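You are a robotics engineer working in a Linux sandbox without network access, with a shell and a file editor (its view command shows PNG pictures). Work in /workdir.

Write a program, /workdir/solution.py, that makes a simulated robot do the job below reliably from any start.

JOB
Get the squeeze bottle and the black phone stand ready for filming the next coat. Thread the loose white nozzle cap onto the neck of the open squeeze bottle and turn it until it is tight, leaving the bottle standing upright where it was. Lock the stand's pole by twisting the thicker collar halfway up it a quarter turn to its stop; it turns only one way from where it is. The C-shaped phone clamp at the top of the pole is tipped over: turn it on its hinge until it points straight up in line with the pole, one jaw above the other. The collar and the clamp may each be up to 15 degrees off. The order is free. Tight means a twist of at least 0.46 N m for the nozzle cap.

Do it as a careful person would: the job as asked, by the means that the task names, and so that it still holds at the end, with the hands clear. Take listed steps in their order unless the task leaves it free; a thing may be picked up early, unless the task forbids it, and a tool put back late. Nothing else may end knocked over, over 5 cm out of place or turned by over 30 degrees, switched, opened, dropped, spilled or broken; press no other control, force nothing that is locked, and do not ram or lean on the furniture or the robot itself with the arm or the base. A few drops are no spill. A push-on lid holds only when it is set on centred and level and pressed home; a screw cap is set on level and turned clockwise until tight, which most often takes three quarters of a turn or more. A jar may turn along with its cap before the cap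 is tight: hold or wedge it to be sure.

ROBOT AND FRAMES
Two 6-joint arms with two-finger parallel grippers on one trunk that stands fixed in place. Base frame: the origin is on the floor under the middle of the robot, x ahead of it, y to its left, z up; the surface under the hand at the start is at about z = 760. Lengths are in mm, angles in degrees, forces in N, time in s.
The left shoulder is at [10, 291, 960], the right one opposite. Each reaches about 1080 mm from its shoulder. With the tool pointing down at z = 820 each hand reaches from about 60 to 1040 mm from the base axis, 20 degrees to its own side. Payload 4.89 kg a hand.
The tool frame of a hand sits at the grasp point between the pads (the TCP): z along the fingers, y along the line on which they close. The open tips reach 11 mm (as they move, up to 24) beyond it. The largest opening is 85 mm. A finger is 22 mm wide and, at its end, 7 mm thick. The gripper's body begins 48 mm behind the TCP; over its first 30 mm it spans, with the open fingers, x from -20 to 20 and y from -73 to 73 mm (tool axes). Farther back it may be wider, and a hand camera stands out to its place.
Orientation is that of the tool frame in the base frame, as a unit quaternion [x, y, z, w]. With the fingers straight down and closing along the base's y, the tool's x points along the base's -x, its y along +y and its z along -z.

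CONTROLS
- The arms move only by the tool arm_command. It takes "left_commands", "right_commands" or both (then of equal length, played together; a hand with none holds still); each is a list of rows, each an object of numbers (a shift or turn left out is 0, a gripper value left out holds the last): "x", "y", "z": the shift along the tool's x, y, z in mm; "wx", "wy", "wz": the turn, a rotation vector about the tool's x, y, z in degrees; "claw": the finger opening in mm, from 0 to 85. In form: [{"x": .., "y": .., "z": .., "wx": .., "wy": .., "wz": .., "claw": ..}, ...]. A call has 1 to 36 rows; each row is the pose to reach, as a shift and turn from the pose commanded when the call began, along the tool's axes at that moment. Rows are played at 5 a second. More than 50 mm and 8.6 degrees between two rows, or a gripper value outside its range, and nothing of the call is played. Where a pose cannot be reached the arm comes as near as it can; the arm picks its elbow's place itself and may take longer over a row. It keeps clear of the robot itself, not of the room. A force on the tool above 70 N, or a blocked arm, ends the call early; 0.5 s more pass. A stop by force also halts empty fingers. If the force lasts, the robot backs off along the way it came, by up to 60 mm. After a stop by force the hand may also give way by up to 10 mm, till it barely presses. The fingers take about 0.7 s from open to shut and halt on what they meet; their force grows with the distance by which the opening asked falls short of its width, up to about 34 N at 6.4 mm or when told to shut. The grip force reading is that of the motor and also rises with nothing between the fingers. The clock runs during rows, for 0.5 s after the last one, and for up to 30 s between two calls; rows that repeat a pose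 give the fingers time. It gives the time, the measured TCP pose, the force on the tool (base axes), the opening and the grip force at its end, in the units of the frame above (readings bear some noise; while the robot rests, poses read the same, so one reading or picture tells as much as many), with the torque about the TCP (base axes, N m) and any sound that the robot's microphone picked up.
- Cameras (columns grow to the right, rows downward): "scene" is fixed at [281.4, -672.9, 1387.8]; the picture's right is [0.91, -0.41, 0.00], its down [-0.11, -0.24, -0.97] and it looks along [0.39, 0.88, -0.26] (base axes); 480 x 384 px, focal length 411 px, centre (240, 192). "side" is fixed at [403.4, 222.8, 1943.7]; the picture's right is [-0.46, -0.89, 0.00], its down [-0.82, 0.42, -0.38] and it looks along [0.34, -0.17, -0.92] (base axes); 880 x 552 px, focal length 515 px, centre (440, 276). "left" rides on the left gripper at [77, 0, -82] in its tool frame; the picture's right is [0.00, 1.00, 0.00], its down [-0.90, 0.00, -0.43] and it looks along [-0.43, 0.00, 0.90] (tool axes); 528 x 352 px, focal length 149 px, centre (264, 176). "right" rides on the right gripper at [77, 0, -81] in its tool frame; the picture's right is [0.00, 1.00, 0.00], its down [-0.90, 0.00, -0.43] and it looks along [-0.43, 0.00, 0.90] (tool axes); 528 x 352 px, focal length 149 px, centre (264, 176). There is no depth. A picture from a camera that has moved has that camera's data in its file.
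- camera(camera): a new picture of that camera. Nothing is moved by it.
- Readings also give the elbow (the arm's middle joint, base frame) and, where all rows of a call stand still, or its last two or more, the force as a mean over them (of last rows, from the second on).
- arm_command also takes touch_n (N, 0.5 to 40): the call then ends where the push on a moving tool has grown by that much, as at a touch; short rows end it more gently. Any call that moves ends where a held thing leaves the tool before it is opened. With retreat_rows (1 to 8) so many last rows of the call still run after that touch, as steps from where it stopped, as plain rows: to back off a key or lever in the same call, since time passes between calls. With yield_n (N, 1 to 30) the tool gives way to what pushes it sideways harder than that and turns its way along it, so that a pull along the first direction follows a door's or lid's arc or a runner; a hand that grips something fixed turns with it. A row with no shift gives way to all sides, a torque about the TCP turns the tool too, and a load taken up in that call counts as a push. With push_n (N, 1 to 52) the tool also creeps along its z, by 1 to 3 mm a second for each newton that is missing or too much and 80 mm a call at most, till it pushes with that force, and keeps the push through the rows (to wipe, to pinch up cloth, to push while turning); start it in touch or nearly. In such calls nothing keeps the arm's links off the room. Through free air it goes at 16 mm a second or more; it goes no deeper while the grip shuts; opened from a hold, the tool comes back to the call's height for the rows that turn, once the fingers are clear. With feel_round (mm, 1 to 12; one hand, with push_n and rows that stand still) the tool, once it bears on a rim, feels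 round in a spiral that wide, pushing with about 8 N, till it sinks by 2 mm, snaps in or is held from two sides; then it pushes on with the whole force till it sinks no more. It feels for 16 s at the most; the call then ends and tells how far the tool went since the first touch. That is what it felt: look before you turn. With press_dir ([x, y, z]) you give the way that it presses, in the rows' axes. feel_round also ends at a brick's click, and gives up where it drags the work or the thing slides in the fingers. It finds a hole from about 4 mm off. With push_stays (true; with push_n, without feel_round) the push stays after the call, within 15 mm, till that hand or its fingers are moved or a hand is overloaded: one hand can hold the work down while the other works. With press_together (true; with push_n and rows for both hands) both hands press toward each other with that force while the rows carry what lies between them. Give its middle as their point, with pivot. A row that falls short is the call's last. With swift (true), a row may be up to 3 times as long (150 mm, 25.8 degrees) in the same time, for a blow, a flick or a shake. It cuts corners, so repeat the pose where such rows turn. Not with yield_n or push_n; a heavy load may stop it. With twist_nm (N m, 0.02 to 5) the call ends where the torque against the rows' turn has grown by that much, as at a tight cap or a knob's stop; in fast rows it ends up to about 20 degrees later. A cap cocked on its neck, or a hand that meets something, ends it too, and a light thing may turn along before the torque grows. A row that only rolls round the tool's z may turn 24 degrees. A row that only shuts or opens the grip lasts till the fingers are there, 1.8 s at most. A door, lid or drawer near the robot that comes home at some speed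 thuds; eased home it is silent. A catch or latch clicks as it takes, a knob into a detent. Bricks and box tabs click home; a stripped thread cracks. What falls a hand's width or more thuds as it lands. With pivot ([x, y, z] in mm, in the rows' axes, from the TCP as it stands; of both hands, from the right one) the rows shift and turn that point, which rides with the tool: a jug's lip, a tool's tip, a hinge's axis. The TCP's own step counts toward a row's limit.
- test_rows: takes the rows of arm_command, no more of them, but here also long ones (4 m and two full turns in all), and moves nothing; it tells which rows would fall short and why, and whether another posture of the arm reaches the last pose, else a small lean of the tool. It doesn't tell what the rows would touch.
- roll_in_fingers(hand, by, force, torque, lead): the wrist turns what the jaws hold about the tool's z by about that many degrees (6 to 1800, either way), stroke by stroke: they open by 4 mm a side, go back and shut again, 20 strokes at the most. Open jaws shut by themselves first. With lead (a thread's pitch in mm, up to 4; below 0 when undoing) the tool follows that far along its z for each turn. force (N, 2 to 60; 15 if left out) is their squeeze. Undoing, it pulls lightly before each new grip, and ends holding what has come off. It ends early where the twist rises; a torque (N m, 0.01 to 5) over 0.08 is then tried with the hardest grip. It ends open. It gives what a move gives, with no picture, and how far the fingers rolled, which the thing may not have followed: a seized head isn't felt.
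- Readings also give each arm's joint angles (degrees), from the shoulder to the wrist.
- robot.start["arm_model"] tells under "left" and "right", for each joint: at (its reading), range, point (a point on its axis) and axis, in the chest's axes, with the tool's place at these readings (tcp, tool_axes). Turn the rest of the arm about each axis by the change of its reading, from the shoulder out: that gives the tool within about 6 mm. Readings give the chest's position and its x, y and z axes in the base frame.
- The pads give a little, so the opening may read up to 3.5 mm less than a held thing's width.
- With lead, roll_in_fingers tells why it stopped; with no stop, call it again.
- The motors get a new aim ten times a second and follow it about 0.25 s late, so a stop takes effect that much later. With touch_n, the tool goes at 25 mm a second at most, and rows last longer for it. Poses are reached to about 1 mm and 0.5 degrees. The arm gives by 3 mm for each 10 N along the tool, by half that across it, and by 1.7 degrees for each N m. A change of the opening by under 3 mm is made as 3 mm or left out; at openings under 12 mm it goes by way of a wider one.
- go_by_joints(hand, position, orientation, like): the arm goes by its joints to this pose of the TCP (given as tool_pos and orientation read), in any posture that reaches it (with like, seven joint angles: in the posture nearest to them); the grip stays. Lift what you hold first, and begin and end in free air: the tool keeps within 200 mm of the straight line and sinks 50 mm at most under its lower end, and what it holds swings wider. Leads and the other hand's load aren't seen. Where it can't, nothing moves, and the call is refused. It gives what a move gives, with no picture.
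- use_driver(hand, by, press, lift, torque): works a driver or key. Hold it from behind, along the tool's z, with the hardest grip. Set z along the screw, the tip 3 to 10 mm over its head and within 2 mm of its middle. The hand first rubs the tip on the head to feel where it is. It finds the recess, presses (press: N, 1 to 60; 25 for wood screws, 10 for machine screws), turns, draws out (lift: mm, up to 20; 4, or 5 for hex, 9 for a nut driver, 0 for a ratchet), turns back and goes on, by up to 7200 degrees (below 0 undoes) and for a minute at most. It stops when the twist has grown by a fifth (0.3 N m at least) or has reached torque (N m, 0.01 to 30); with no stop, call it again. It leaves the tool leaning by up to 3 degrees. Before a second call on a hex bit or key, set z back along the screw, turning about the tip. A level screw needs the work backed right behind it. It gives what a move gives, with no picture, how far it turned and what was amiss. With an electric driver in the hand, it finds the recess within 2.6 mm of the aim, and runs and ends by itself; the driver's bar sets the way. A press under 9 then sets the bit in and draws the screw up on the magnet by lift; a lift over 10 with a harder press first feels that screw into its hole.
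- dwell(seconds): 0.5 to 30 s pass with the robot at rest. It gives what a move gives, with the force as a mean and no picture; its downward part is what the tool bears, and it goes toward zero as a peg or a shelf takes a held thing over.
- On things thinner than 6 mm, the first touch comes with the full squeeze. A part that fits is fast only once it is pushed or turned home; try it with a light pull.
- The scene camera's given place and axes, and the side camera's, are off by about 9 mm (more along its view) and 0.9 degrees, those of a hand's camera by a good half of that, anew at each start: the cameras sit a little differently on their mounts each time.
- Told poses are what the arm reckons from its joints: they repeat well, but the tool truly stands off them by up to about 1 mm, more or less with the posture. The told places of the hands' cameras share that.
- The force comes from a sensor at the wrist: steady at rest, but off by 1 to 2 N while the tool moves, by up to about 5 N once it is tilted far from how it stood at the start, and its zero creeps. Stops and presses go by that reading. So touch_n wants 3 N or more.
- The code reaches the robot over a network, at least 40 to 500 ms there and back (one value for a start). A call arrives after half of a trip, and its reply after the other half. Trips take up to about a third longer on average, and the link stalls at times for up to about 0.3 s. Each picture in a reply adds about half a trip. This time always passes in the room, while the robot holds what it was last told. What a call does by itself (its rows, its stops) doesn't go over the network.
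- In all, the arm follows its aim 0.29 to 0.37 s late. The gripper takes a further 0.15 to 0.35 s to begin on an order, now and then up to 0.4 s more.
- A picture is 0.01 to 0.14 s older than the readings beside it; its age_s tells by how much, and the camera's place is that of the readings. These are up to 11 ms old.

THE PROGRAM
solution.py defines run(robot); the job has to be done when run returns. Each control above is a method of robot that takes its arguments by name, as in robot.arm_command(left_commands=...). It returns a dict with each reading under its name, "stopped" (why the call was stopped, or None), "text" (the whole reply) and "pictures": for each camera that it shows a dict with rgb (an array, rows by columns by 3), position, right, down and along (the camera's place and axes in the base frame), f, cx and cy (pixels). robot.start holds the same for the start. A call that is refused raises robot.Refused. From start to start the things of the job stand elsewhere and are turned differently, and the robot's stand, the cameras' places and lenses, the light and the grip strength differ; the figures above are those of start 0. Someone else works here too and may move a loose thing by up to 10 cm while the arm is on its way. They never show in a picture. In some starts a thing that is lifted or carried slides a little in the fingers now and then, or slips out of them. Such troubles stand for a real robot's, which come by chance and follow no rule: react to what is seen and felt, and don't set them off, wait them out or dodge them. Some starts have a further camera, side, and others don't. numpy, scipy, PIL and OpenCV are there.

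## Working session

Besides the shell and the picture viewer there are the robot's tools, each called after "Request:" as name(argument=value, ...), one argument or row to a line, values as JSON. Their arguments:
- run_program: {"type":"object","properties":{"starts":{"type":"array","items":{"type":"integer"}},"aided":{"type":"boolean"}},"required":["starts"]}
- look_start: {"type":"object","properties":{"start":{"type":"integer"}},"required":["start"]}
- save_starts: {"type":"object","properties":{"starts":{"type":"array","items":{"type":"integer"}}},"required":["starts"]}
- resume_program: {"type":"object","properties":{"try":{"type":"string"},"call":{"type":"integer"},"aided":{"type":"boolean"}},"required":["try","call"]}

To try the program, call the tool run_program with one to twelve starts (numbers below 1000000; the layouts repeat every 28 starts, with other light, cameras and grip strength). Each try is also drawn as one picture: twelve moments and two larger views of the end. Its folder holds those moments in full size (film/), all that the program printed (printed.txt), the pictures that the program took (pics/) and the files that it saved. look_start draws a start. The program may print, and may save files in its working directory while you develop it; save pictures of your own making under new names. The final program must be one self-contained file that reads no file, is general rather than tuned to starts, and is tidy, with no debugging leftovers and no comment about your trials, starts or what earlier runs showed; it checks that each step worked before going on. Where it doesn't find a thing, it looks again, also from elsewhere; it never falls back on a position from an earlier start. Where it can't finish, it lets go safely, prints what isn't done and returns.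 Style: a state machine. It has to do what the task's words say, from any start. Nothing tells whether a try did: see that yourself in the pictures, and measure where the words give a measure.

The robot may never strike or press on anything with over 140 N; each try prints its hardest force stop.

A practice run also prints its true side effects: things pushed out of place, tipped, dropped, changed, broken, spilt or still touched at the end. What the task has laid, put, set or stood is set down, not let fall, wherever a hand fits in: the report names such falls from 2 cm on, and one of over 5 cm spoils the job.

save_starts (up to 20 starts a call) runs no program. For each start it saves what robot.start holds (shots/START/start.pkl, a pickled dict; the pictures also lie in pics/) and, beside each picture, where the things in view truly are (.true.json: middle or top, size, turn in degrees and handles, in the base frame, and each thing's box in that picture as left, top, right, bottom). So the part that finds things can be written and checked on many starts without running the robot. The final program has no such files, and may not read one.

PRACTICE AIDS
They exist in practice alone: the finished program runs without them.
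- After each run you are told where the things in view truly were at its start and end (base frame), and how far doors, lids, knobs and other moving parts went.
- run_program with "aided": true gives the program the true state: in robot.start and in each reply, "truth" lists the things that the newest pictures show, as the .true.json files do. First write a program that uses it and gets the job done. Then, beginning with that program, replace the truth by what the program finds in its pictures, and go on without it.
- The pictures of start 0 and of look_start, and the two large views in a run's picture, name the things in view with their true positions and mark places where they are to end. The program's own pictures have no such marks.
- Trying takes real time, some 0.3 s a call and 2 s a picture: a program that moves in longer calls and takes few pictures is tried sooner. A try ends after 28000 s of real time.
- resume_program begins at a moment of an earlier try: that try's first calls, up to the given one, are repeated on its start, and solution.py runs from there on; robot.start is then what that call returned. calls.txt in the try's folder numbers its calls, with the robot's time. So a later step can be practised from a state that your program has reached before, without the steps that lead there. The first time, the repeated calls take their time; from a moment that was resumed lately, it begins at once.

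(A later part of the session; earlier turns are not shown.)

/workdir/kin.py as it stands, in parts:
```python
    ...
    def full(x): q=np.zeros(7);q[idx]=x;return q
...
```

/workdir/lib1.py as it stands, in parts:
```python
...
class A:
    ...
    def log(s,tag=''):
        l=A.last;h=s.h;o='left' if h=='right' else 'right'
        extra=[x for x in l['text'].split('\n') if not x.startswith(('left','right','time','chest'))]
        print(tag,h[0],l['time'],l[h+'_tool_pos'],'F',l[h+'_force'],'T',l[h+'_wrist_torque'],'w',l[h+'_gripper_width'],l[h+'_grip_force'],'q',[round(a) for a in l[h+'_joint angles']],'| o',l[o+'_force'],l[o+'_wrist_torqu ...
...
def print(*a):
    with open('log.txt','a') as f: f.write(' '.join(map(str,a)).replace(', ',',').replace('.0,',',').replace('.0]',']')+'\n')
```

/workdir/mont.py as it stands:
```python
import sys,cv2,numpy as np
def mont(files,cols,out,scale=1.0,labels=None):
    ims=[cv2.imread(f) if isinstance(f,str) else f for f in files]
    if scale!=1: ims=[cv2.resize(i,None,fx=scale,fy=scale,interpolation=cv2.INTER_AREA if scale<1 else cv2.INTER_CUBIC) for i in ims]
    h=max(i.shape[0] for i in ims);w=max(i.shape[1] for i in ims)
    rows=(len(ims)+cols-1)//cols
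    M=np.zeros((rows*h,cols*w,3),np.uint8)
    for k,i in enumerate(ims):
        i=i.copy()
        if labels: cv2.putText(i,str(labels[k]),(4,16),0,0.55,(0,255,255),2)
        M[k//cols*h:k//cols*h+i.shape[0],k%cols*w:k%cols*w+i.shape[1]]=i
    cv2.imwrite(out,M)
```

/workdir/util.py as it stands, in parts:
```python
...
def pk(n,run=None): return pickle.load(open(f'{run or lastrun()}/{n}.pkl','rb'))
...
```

View /workdir/v/a.png

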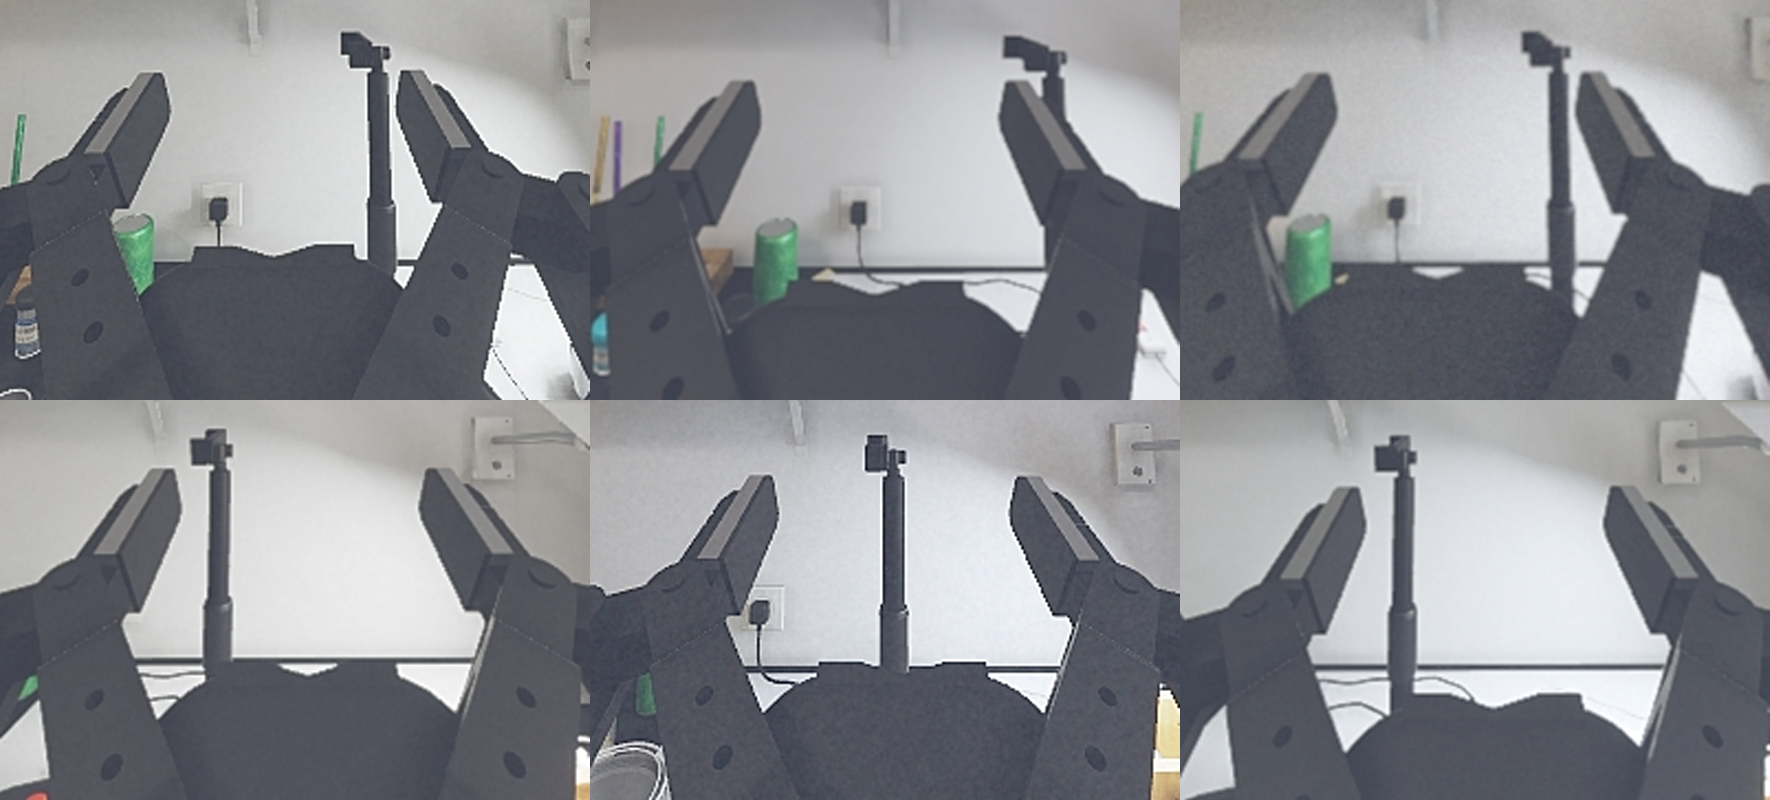

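```bash
cd /workdir; mkdir -p src; cat > src/a_head.py <<'E'
"""Cap the squeeze bottle, lock the phone stand's collar and set its clamp upright.

The left hand threads the cap on while the right hand holds the bottle.  Then the right hand
takes the collar and the left hand the clamp, and each steadies the stand while the other turns.
Things are located by fitting their outlines to the hand cameras' pictures.

Lengths are in mm, angles in degrees, forces in N and torques in N m, all in the base frame.
"""
import math
from dataclasses import dataclass

import cv2
import numpy as np
from scipy import ndimage
from scipy.optimize import least_squares
from scipy.spatial.transform import Rotation

TABLE_Z = 760.0
UP = np.array([0.0, 0.0, 1.0])


# ---------------------------------------------------------------------------------------------
# Geometry
# ---------------------------------------------------------------------------------------------

def norm(vector):
    return float(np.linalg.norm(vector))


def unit(vector):
    return np.asarray(vector, float) / norm(vector)


def wrap(angle, period=360.0):
    return (angle + period / 2) % period - period / 2


def heading(yaw):
    return np.array([math.cos(math.radians(yaw)), math.sin(math.radians(yaw)), 0.0])


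def yaw_of(vector):
    return math.degrees(math.atan2(vector[1], vector[0]))


def at(place, z):
    return np.array([place[0], place[1], z], float)


def turn(axis, angle):
    return Rotation.from_rotvec(unit(axis) * angle, degrees=True).as_matrix()


def angle_between(a, b):
    return math.degrees(math.acos(np.clip(unit(a) @ unit(b), -1, 1)))


def frame(z, x):
    """The axes (as columns) with the given z, and x as near as can be to the given one."""
    z = unit(z)
    x = unit(x - z * (x @ z))
    return np.column_stack([x, np.cross(z, x), z])


def overhand(yaw, pitch=90.0):
    """Tool axes with the fingers pitched down toward yaw and the camera behind and below."""
    return turn(heading(yaw + 90), pitch) @ frame(heading(yaw), -UP)


def level(yaw, pitch=0.0):
    """Tool axes with the fingers toward yaw and the camera on top."""
    return turn(heading(yaw + 90), pitch) @ frame(heading(yaw), UP)


def box(xs, ys, zs):
    return np.array([(x, y, z) for x in xs for y in ys for z in zs], float)


def lathe(*rings, sides=24):
    """The corners of a convex body of revolution about z, from (radius, height) pairs."""
    angles = np.linspace(0, 2 * math.pi, sides, endpoint=False)
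    return np.vstack([np.column_stack([r * np.cos(angles), r * np.sin(angles), np.full(sides, z)])
                      for r, z in rings])


def grid(centre, reach, step):
    """Places on the table round a centre, as an array of rows by columns by 3."""
    xs, ys = (np.arange(c - r, c + r + 1e-6, step) for c, r in zip(centre[:2], np.broadcast_to(reach, 2)))
    x, y = np.meshgrid(xs, ys, indexing="ij")
    return np.stack([x, y, np.full_like(x, TABLE_Z)], -1)


E
cat > src/b_view.py <<'E'
# ---------------------------------------------------------------------------------------------
# Pictures and outline fitting
# ---------------------------------------------------------------------------------------------

def pads(opening):
    """The two finger pads in the tool frame; they move forward as the fingers close."""
    tip = np.interp(opening, [0, 20, 43, 60, 70, 85], [24.5, 24, 22, 19, 16.5, 11])
    return [box((-11, 11), (side * opening / 2, side * (opening / 2 + 7)), (tip - 37.5, tip))
            for side in (-1, 1)]


def gripper(opening):
    """Convex bodies in the tool frame that cover what a hand hides from its own camera."""
    half = opening / 2
    fingers = [np.vstack([box((-9, 9), (side * (half + 5), side * (half + 15)), (-20, 8)),
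                          box((-15, 15), (side * (half + 3), side * (half + 32)), (-32,))])
               for side in (-1, 1)]
    links = [np.vstack([box((-20, 20), (side * (half + 1), side * (half + 34)), (-30,)),
                        box((-20, 20), (side * 8, side * 76), (-74,))]) for side in (-1, 1)]
    return pads(opening) + fingers + links + [box((-38, 38), (-40, 40), (-85, -52))]


class View:
    """A picture with its camera's place, and the channels that the fits use."""

    def __init__(self, picture):
        self.rgb = np.asarray(picture["rgb"], np.float32)
        self.origin = np.array(picture["position"], float)
        self.axes = np.column_stack([picture["right"], picture["down"], picture["along"]])
        self.focal = picture["f"]
        self.middle = np.array([picture["cx"], picture["cy"]]) - 0.5
        self.clear = np.ones(self.rgb.shape[:2], np.float32)
        grey = cv2.GaussianBlur(self.rgb.mean(2), (0, 0), 0.6)
        black, white = np.percentile(grey, [3, 98])
        self.light = (grey - black) / max(white - black, 110.0)
        logs = np.log(cv2.GaussianBlur(self.rgb, (0, 0), 0.9) + 5)
        self.yellow = logs[..., 1] - logs[..., 2]
        self.red = logs[..., 0] - logs[..., 1]

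    def project(self, points):
        local = (points - self.origin) @ self.axes
        return self.middle + self.focal * local[..., :2] / np.maximum(local[..., 2:], 1.0)

    def on_level(self, pixel, z):
        """The point at height z that a pixel shows."""
        ray = self.axes @ np.append((np.asarray(pixel) - self.middle) / self.focal, 1)
        return self.origin + ray * (z - self.origin[2]) / ray[2]

    def cover(self, bodies):
        mask = np.zeros(self.clear.shape, np.uint8)
        for body in bodies:
            corners = np.round(np.clip(self.project(body), -4000, 4000) * 8).astype(np.int32)
            cv2.fillConvexPoly(mask, cv2.convexHull(corners), 1, shift=3)
        return mask

    def hide(self, bodies):
        self.clear *= 1 - cv2.dilate(self.cover(bodies), np.ones((3, 3), np.uint8))

    def shows(self, pixels):
        return sample(self.clear, pixels, mode="constant") > 0.99


def sample(channel, pixels, mode="nearest"):
    return ndimage.map_coordinates(channel, [pixels[..., 1], pixels[..., 0]], order=1, mode=mode)


class Outline:
    """Points along the visible silhouette of convex bodies, each between two of their corners."""

    def __init__(self, view, bodies, spacing=2.5):
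        self.view = view
        corners = [np.clip(view.project(body), -4000, 4000).astype(np.float32) for body in bodies]
        hulls = [cv2.convexHull(c, returnPoints=False).ravel() for c in corners]
        sides = [np.roll(c[h], -1, 0) - c[h] for c, h in zip(corners, hulls)]
        lengths = [np.linalg.norm(s, axis=1) + 1e-6 for s in sides]
        outward = [s[:, ::-1] * [1, -1] / n[:, None] for s, n in zip(sides, lengths)]
        firsts = np.cumsum([0] + [len(body) for body in bodies])
        parts = []
        for k, hull in enumerate(hulls):
            ends = np.cumsum(lengths[k])
            along = np.arange(spacing / 2, ends[-1], spacing)
            side = np.minimum(np.searchsorted(ends, along), len(hull) - 1)
            share = (1 - (ends[side] - along) / lengths[k][side])[:, None]
            pixels = corners[k][hull[side]] + share * sides[k][side]
            normals = outward[k][side]
            keep = view.shows(pixels + 2 * normals) & view.shows(pixels - 2 * normals)
            for j, other in enumerate(hulls):
                if j != k:
                    beyond = (pixels + 1.5 * normals)[:, None] - corners[j][other]
                    keep &= (beyond * outward[j]).sum(-1).max(1) > 1.0
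            parts.append([a[keep] for a in (firsts[k] + hull[side], firsts[k] + np.roll(hull, -1)[side],
                                            share, pixels, normals, np.full(len(side), k))])
        self.a, self.b, self.share, self.pixels, self.normals, self.body = map(np.concatenate, zip(*parts))
        self.offset = self.weight = np.zeros(len(self.a))

    def find_edges(self, strength, reach):
        """Look along each normal for the best edge; strength gives 1 for a plain one."""
        steps = np.arange(-reach, reach + 0.01, 0.5)
        line = self.pixels[:, None] + steps[:, None] * self.normals[:, None]
        inside, outside = line - self.normals[:, None], line + self.normals[:, None]
        score = strength(self.view, inside, outside) * self.view.shows(inside) * self.view.shows(outside)
        nearness = np.exp(-0.5 * (steps / reach) ** 2)
        peaks = (score[:, 1:-1] >= score[:, :-2]) & (score[:, 1:-1] > score[:, 2:])
        rated = np.sqrt(np.maximum(score, 0))[:, 1:-1] * nearness[1:-1] * peaks
        rows, best = np.arange(len(score)), rated.argmax(1) + 1
        before, peak, after = (score[rows, best + k] for k in (-1, 0, 1))
        fine = np.clip(0.5 * (after - before) / np.maximum(2 * peak - before - after, 1e-6), -1, 1)
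        self.offset = steps[best] + 0.5 * fine
        self.weight = np.clip((peak - 0.3) / 0.7, 0, 1) * peaks[rows, best - 1]

    def misses(self, corners):
        """How far, in pixels, the found edges lie outside the outline through these corners."""
        pixels = self.view.project(corners)
        moved = pixels[self.a] * (1 - self.share) + pixels[self.b] * self.share - self.pixels
        return self.offset - (moved * self.normals).sum(1)


@dataclass
class Fit:
    values: np.ndarray
    outlines: list

    def support(self, bodies=None, views=slice(None)):
        """The share of the outline (of some of the bodies or views) that lies on an edge."""
        good = total = 0.0
        for line in self.outlines[views]:
            chosen = np.ones(len(line.body), bool) if bodies is None else np.isin(line.body, bodies)
            good += (np.sqrt(line.weight) * (abs(line.offset) < 1.5))[chosen].sum()
            total += chosen.sum()
        return good / max(total, 8)


def fit_outline(views, model, guess, spread, strength, reaches=(8, 5, 3, 2.5)):
    """Adjust a model's values, each free by about its spread, till its outline lies on edges."""
    guess, spread = np.array(guess, float), np.array(spread, float)
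    values = guess

    def trace(reach):
        outlines = [Outline(view, model(values)) for view in views]
        for line in outlines:
            line.find_edges(strength, reach)
        return outlines

    def errors(trial, outlines, scale):
        corners = np.vstack(model(trial))
        misses = np.concatenate([line.misses(corners) for line in outlines]) / scale
        weights = np.concatenate([line.weight for line in outlines])
        softened = np.sign(misses) * np.sqrt(np.log1p(misses ** 2) * weights) * scale
        return np.concatenate([softened, (trial - guess) / spread])

    for reach in reaches:
        values = least_squares(errors, values, args=(trace(reach), reach / 4), max_nfev=6).x
    return Fit(values, trace(3))


def fall(channel, inside, outside):
    return sample(channel, inside) - sample(channel, outside)


def dark_edge(view, inside, outside):
    return -fall(view.light, inside, outside) / 0.15


def bright_edge(view, inside, outside):
    return fall(view.light, inside, outside) / 0.12


def camera_error(values):
    """The turn and shift, in a camera's own axes, by which it sits off its told place."""
    return Rotation.from_rotvec(values[3:], degrees=True).as_matrix(), values[:3]


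def fit_mount(view, tool_position, tool_axes, opening):
    """Find how a hand camera sits on its mount, from where it sees the hand's own pads."""
    told = [(tool_position + pad @ tool_axes.T - view.origin) @ view.axes for pad in pads(opening)]
    half = opening / 2
    view.hide([tool_position + box((-2, 20), (side * (half + 6), side * (half + 40)), (-45, -2)) @ tool_axes.T
               for side in (-1, 1)])

    def model(values):
        twist, shift = camera_error(values)
        return [view.origin + (pad - shift) @ twist @ view.axes.T for pad in told]

    guesses = [(x, y, 0, 0, 0, 0) for x in (-4, 4) for y in (-4, 4)]
    fits = [fit_outline([view], model, guess, [3, 3, 3, 0.15, 0.15, 0.3], dark_edge) for guess in guesses]
    return max(fits, key=Fit.support)


E
cat > dev.py <<'E'
import glob,sys,time
exec(''.join(open(f).read() for f in sorted(glob.glob('/workdir/src/*.py'))))
from util import pk,load,truth,bgr,mont,lastrun,pickle,json,os
np.set_printoptions(precision=2,suppress=True,linewidth=200)
def tool(p,h): s=p['state'];return np.array(s[h+'_tool_pos']),Rotation.from_quat(s[h+'_orientation']).as_matrix(),s[h+'_gripper_width']
def draw(view,line=None,bodies=None,c=None,r=None,size=400,g=.7):
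    if line is None: line=Outline(view,bodies)
    if c is None:
        lo,hi=(line.pixels.min(0),line.pixels.max(0)) if len(line.pixels) else (np.zeros(2),np.array([528,352]));c=(lo+hi)/2;r=r or max(hi-lo)/2+8
    s=size/(2*r);M=np.array([[s,0,size/2-s*c[0]],[0,s,size/2-s*c[1]]])
    a=255*(view.rgb[:,:,::-1]/255)**g; a[...,0]+=30*(1-view.clear)
    im=cv2.warpAffine(np.clip(a,0,255).astype(np.uint8),M,(size,size),flags=cv2.INTER_CUBIC)
    for q,w,o in zip(line.pixels,line.weight,line.offset):
        cv2.circle(im,tuple(np.round(M@[*q,1]).astype(int)),1,(0,255,0) if w>.3 and abs(o)<1.5 else (0,0,255),-1)
    return im
E
python3 -c "
from dev import *
ims=[]
for h in ('left','right'):
  for s in (1,7,12):
    p=pk(h[0]+'_1',f'runs/010_start{s}');v=View(p);t=time.time()
    f=fit_mount(v,*tool(p,h)); print(s,h,f.values,f.support(),time.time()-t)
    print('    ',np.array([tool(q,h)[1].T@(q['position']-tool(q,h)[0]) for q in [pk(h[0]+f'_{k}',f'runs/010_start{s}') for k in range(9)]]).std(0))
    ims.append(draw(v,f.outlines[0],size=600)[150:450])
mont(ims,3,'v/a.png')
"
```

```text
1 left [ 4.05  1.25 -4.32  0.01  0.06  0.35] 0.7294117647058823 0.052667856216430664
     [0.18 0.2  0.17]
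7 left [ 0.88 -0.63  1.61 -0.01 -0.01  0.06] 0.7427496297948474 0.05038642883300781
     [0.34 0.24 0.17]
12 left [ 6.94  2.31  2.73 -0.02  0.03  0.04] 0.6542256297238728 0.04907417297363281
     [0.22 0.3  0.11]
1 right [-1.54  4.6   0.31 -0.    0.03  0.1 ] 0.8214285714285714 0.050058841705322266
     [0.39 0.79 0.43]
7 right [-2.21  1.47 -1.74  0.02 -0.01 -0.13] 0.788235294117647 0.050269365310668945
     [0.55 0.59 0.51]
12 right [-3.62 -1.43  1.17 -0.01 -0.01  0.02] 0.7727272727272727 0.050070762634277344
     [0.26 0.55 0.29]
```

View /workdir/v/a.png

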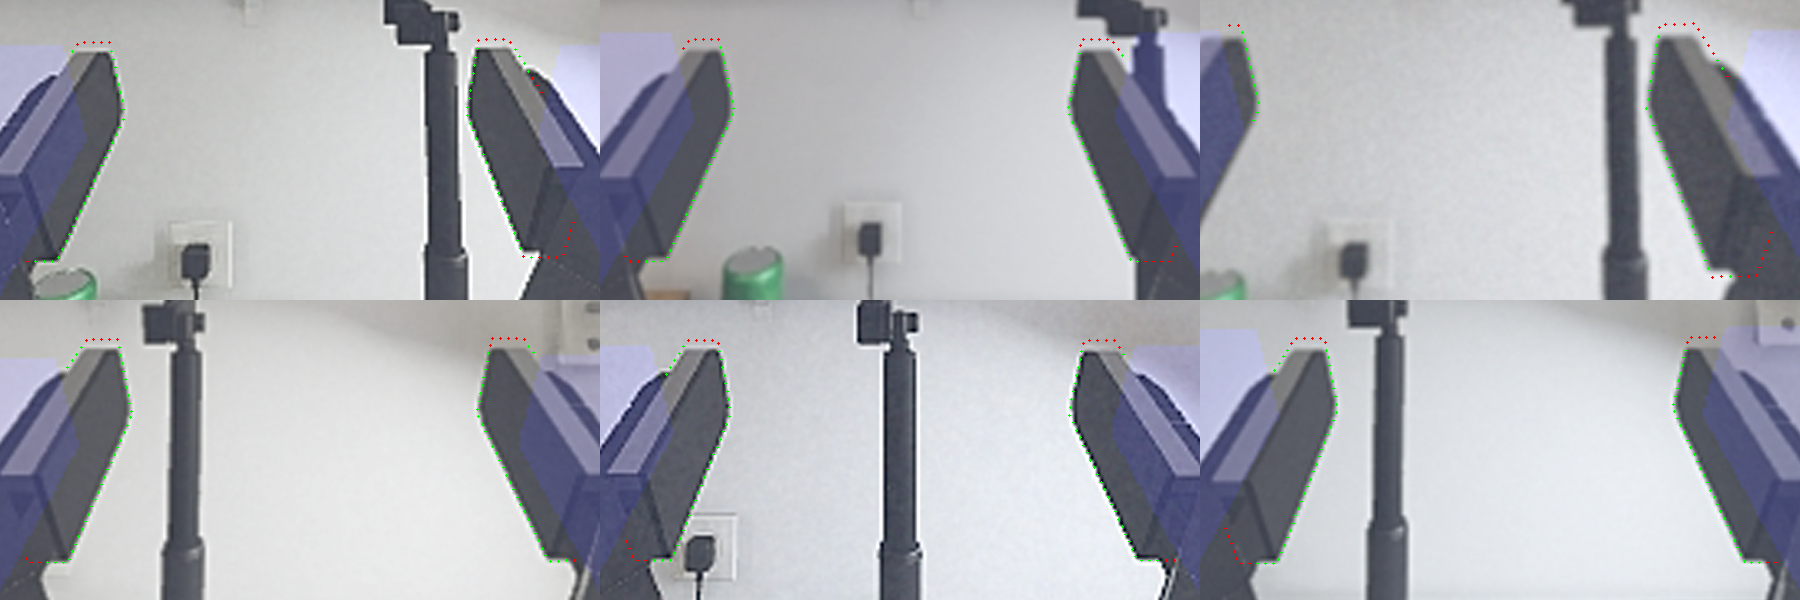

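```bash
cd /workdir && ls && cat src/a_head.py && cat src/b_view.py && cat dev.py
```

```text
ba.py
dev.py
ex1.py
ex2.py
ex3.py
ex4.py
ex5.py
ex6.py
ex7.py
ex8.py
kin.py
lib0.py
lib1.py
mont.py
pics
pr.sh
runs
shots
solution.py
src
start0
summ.py
util.py
v
"""Cap the squeeze bottle, lock the phone stand's collar and set its clamp upright.

The left hand threads the cap on while the right hand holds the bottle.  Then the right hand
takes the collar and the left hand the clamp, and each steadies the stand while the other turns.
Things are located by fitting their outlines to the hand cameras' pictures.

Lengths are in mm, angles in degrees, forces in N and torques in N m, all in the base frame.
"""
import math
from dataclasses import dataclass

import cv2
import numpy as np
from scipy import ndimage
from scipy.optimize import least_squares
from scipy.spatial.transform import Rotation

TABLE_Z = 760.0
UP = np.array([0.0, 0.0, 1.0])


# ---------------------------------------------------------------------------------------------
# Geometry
# ---------------------------------------------------------------------------------------------

def norm(vector):
    return float(np.linalg.norm(vector))


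def unit(vector):
    return np.asarray(vector, float) / norm(vector)


def wrap(angle, period=360.0):
    return (angle + period / 2) % period - period / 2


def heading(yaw):
    return np.array([math.cos(math.radians(yaw)), math.sin(math.radians(yaw)), 0.0])


def yaw_of(vector):
    return math.degrees(math.atan2(vector[1], vector[0]))


def at(place, z):
    return np.array([place[0], place[1], z], float)


def turn(axis, angle):
    return Rotation.from_rotvec(unit(axis) * angle, degrees=True).as_matrix()


def angle_between(a, b):
    return math.degrees(math.acos(np.clip(unit(a) @ unit(b), -1, 1)))


def frame(z, x):
    """The axes (as columns) with the given z, and x as near as can be to the given one."""
    z = unit(z)
    x = unit(x - z * (x @ z))
    return np.column_stack([x, np.cross(z, x), z])


def overhand(yaw, pitch=90.0):
    """Tool axes with the fingers pitched down toward yaw and the camera behind and below."""
    return turn(heading(yaw + 90), pitch) @ frame(heading(yaw), -UP)


def level(yaw, pitch=0.0):
    """Tool axes with the fingers toward yaw and the camera on top."""
    return turn(heading(yaw + 90), pitch) @ frame(heading(yaw), UP)


def box(xs, ys, zs):
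    return np.array([(x, y, z) for x in xs for y in ys for z in zs], float)


def lathe(*rings, sides=24):
    """The corners of a convex body of revolution about z, from (radius, height) pairs."""
    angles = np.linspace(0, 2 * math.pi, sides, endpoint=False)
    return np.vstack([np.column_stack([r * np.cos(angles), r * np.sin(angles), np.full(sides, z)])
                      for r, z in rings])


def grid(centre, reach, step):
    """Places on the table round a centre, as an array of rows by columns by 3."""
    xs, ys = (np.arange(c - r, c + r + 1e-6, step) for c, r in zip(centre[:2], np.broadcast_to(reach, 2)))
    x, y = np.meshgrid(xs, ys, indexing="ij")
    return np.stack([x, y, np.full_like(x, TABLE_Z)], -1)


# ---------------------------------------------------------------------------------------------
# Pictures and outline fitting
# ---------------------------------------------------------------------------------------------

def pads(opening):
    """The two finger pads in the tool frame; they move forward as the fingers close."""
    tip = np.interp(opening, [0, 20, 43, 60, 70, 85], [24.5, 24, 22, 19, 16.5, 11])
    return [box((-11, 11), (side * opening / 2, side * (opening / 2 + 7)), (tip - 37.5, tip))
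            for side in (-1, 1)]


def gripper(opening):
    """Convex bodies in the tool frame that cover what a hand hides from its own camera."""
    half = opening / 2
    fingers = [np.vstack([box((-9, 9), (side * (half + 5), side * (half + 15)), (-20, 8)),
                          box((-15, 15), (side * (half + 3), side * (half + 32)), (-32,))])
               for side in (-1, 1)]
    links = [np.vstack([box((-20, 20), (side * (half + 1), side * (half + 34)), (-30,)),
                        box((-20, 20), (side * 8, side * 76), (-74,))]) for side in (-1, 1)]
    return pads(opening) + fingers + links + [box((-38, 38), (-40, 40), (-85, -52))]


class View:
    """A picture with its camera's place, and the channels that the fits use."""

    def __init__(self, picture):
        self.rgb = np.asarray(picture["rgb"], np.float32)
        self.origin = np.array(picture["position"], float)
        self.axes = np.column_stack([picture["right"], picture["down"], picture["along"]])
        self.focal = picture["f"]
        self.middle = np.array([picture["cx"], picture["cy"]]) - 0.5
        self.clear = np.ones(self.rgb.shape[:2], np.float32)
        grey = cv2.GaussianBlur(self.rgb.mean(2), (0, 0), 0.6)
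        black, white = np.percentile(grey, [3, 98])
        self.light = (grey - black) / max(white - black, 110.0)
        logs = np.log(cv2.GaussianBlur(self.rgb, (0, 0), 0.9) + 5)
        self.yellow = logs[..., 1] - logs[..., 2]
        self.red = logs[..., 0] - logs[..., 1]

    def project(self, points):
        local = (points - self.origin) @ self.axes
        return self.middle + self.focal * local[..., :2] / np.maximum(local[..., 2:], 1.0)

    def on_level(self, pixel, z):
        """The point at height z that a pixel shows."""
        ray = self.axes @ np.append((np.asarray(pixel) - self.middle) / self.focal, 1)
        return self.origin + ray * (z - self.origin[2]) / ray[2]

    def cover(self, bodies):
        mask = np.zeros(self.clear.shape, np.uint8)
        for body in bodies:
            corners = np.round(np.clip(self.project(body), -4000, 4000) * 8).astype(np.int32)
            cv2.fillConvexPoly(mask, cv2.convexHull(corners), 1, shift=3)
        return mask

    def hide(self, bodies):
        self.clear *= 1 - cv2.dilate(self.cover(bodies), np.ones((3, 3), np.uint8))

    def shows(self, pixels):
        return sample(self.clear, pixels, mode="constant") > 0.99


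def sample(channel, pixels, mode="nearest"):
    return ndimage.map_coordinates(channel, [pixels[..., 1], pixels[..., 0]], order=1, mode=mode)


class Outline:
    """Points along the visible silhouette of convex bodies, each between two of their corners."""

    def __init__(self, view, bodies, spacing=2.5):
        self.view = view
        corners = [np.clip(view.project(body), -4000, 4000).astype(np.float32) for body in bodies]
        hulls = [cv2.convexHull(c, returnPoints=False).ravel() for c in corners]
        sides = [np.roll(c[h], -1, 0) - c[h] for c, h in zip(corners, hulls)]
        lengths = [np.linalg.norm(s, axis=1) + 1e-6 for s in sides]
        outward = [s[:, ::-1] * [1, -1] / n[:, None] for s, n in zip(sides, lengths)]
        firsts = np.cumsum([0] + [len(body) for body in bodies])
        parts = []
        for k, hull in enumerate(hulls):
            ends = np.cumsum(lengths[k])
            along = np.arange(spacing / 2, ends[-1], spacing)
            side = np.minimum(np.searchsorted(ends, along), len(hull) - 1)
            share = (1 - (ends[side] - along) / lengths[k][side])[:, None]
            pixels = corners[k][hull[side]] + share * sides[k][side]
            normals = outward[k][side]
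            keep = view.shows(pixels + 2 * normals) & view.shows(pixels - 2 * normals)
            for j, other in enumerate(hulls):
                if j != k:
                    beyond = (pixels + 1.5 * normals)[:, None] - corners[j][other]
                    keep &= (beyond * outward[j]).sum(-1).max(1) > 1.0
            parts.append([a[keep] for a in (firsts[k] + hull[side], firsts[k] + np.roll(hull, -1)[side],
                                            share, pixels, normals, np.full(len(side), k))])
        self.a, self.b, self.share, self.pixels, self.normals, self.body = map(np.concatenate, zip(*parts))
        self.offset = self.weight = np.zeros(len(self.a))

    def find_edges(self, strength, reach):
        """Look along each normal for the best edge; strength gives 1 for a plain one."""
        steps = np.arange(-reach, reach + 0.01, 0.5)
        line = self.pixels[:, None] + steps[:, None] * self.normals[:, None]
        inside, outside = line - self.normals[:, None], line + self.normals[:, None]
        score = strength(self.view, inside, outside) * self.view.shows(inside) * self.view.shows(outside)
        nearness = np.exp(-0.5 * (steps / reach) ** 2)
        peaks = (score[:, 1:-1] >= score[:, :-2]) & (score[:, 1:-1] > score[:, 2:])
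        rated = np.sqrt(np.maximum(score, 0))[:, 1:-1] * nearness[1:-1] * peaks
        rows, best = np.arange(len(score)), rated.argmax(1) + 1
        before, peak, after = (score[rows, best + k] for k in (-1, 0, 1))
        fine = np.clip(0.5 * (after - before) / np.maximum(2 * peak - before - after, 1e-6), -1, 1)
        self.offset = steps[best] + 0.5 * fine
        self.weight = np.clip((peak - 0.3) / 0.7, 0, 1) * peaks[rows, best - 1]

    def misses(self, corners):
        """How far, in pixels, the found edges lie outside the outline through these corners."""
        pixels = self.view.project(corners)
        moved = pixels[self.a] * (1 - self.share) + pixels[self.b] * self.share - self.pixels
        return self.offset - (moved * self.normals).sum(1)


@dataclass
class Fit:
    values: np.ndarray
    outlines: list

    def support(self, bodies=None, views=slice(None)):
        """The share of the outline (of some of the bodies or views) that lies on an edge."""
        good = total = 0.0
        for line in self.outlines[views]:
            chosen = np.ones(len(line.body), bool) if bodies is None else np.isin(line.body, bodies)
            good += (np.sqrt(line.weight) * (abs(line.offset) < 1.5))[chosen].sum()
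            total += chosen.sum()
        return good / max(total, 8)


def fit_outline(views, model, guess, spread, strength, reaches=(8, 5, 3, 2.5)):
    """Adjust a model's values, each free by about its spread, till its outline lies on edges."""
    guess, spread = np.array(guess, float), np.array(spread, float)
    values = guess

    def trace(reach):
        outlines = [Outline(view, model(values)) for view in views]
        for line in outlines:
            line.find_edges(strength, reach)
        return outlines

    def errors(trial, outlines, scale):
        corners = np.vstack(model(trial))
        misses = np.concatenate([line.misses(corners) for line in outlines]) / scale
        weights = np.concatenate([line.weight for line in outlines])
        softened = np.sign(misses) * np.sqrt(np.log1p(misses ** 2) * weights) * scale
        return np.concatenate([softened, (trial - guess) / spread])

    for reach in reaches:
        values = least_squares(errors, values, args=(trace(reach), reach / 4), max_nfev=6).x
    return Fit(values, trace(3))


def fall(channel, inside, outside):
    return sample(channel, inside) - sample(channel, outside)


def dark_edge(view, inside, outside):
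    return -fall(view.light, inside, outside) / 0.15


def bright_edge(view, inside, outside):
    return fall(view.light, inside, outside) / 0.12


def camera_error(values):
    """The turn and shift, in a camera's own axes, by which it sits off its told place."""
    return Rotation.from_rotvec(values[3:], degrees=True).as_matrix(), values[:3]


def fit_mount(view, tool_position, tool_axes, opening):
    """Find how a hand camera sits on its mount, from where it sees the hand's own pads."""
    told = [(tool_position + pad @ tool_axes.T - view.origin) @ view.axes for pad in pads(opening)]
    half = opening / 2
    view.hide([tool_position + box((-2, 20), (side * (half + 6), side * (half + 40)), (-45, -2)) @ tool_axes.T
               for side in (-1, 1)])

    def model(values):
        twist, shift = camera_error(values)
        return [view.origin + (pad - shift) @ twist @ view.axes.T for pad in told]

    guesses = [(x, y, 0, 0, 0, 0) for x in (-4, 4) for y in (-4, 4)]
    fits = [fit_outline([view], model, guess, [3, 3, 3, 0.15, 0.15, 0.3], dark_edge) for guess in guesses]
    return max(fits, key=Fit.support)


import glob,sys,time
exec(''.join(open(f).read() for f in sorted(glob.glob('/workdir/src/*.py'))))
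from util import pk,load,truth,bgr,mont,lastrun,pickle,json,os
np.set_printoptions(precision=2,suppress=True,linewidth=200)
def tool(p,h): s=p['state'];return np.array(s[h+'_tool_pos']),Rotation.from_quat(s[h+'_orientation']).as_matrix(),s[h+'_gripper_width']
def draw(view,line=None,bodies=None,c=None,r=None,size=400,g=.7):
    if line is None: line=Outline(view,bodies)
    if c is None:
        lo,hi=(line.pixels.min(0),line.pixels.max(0)) if len(line.pixels) else (np.zeros(2),np.array([528,352]));c=(lo+hi)/2;r=r or max(hi-lo)/2+8
    s=size/(2*r);M=np.array([[s,0,size/2-s*c[0]],[0,s,size/2-s*c[1]]])
    a=255*(view.rgb[:,:,::-1]/255)**g; a[...,0]+=30*(1-view.clear)
    im=cv2.warpAffine(np.clip(a,0,255).astype(np.uint8),M,(size,size),flags=cv2.INTER_CUBIC)
    for q,w,o in zip(line.pixels,line.weight,line.offset):
        cv2.circle(im,tuple(np.round(M@[*q,1]).astype(int)),1,(0,255,0) if w>.3 and abs(o)<1.5 else (0,0,255),-1)
    return im
```

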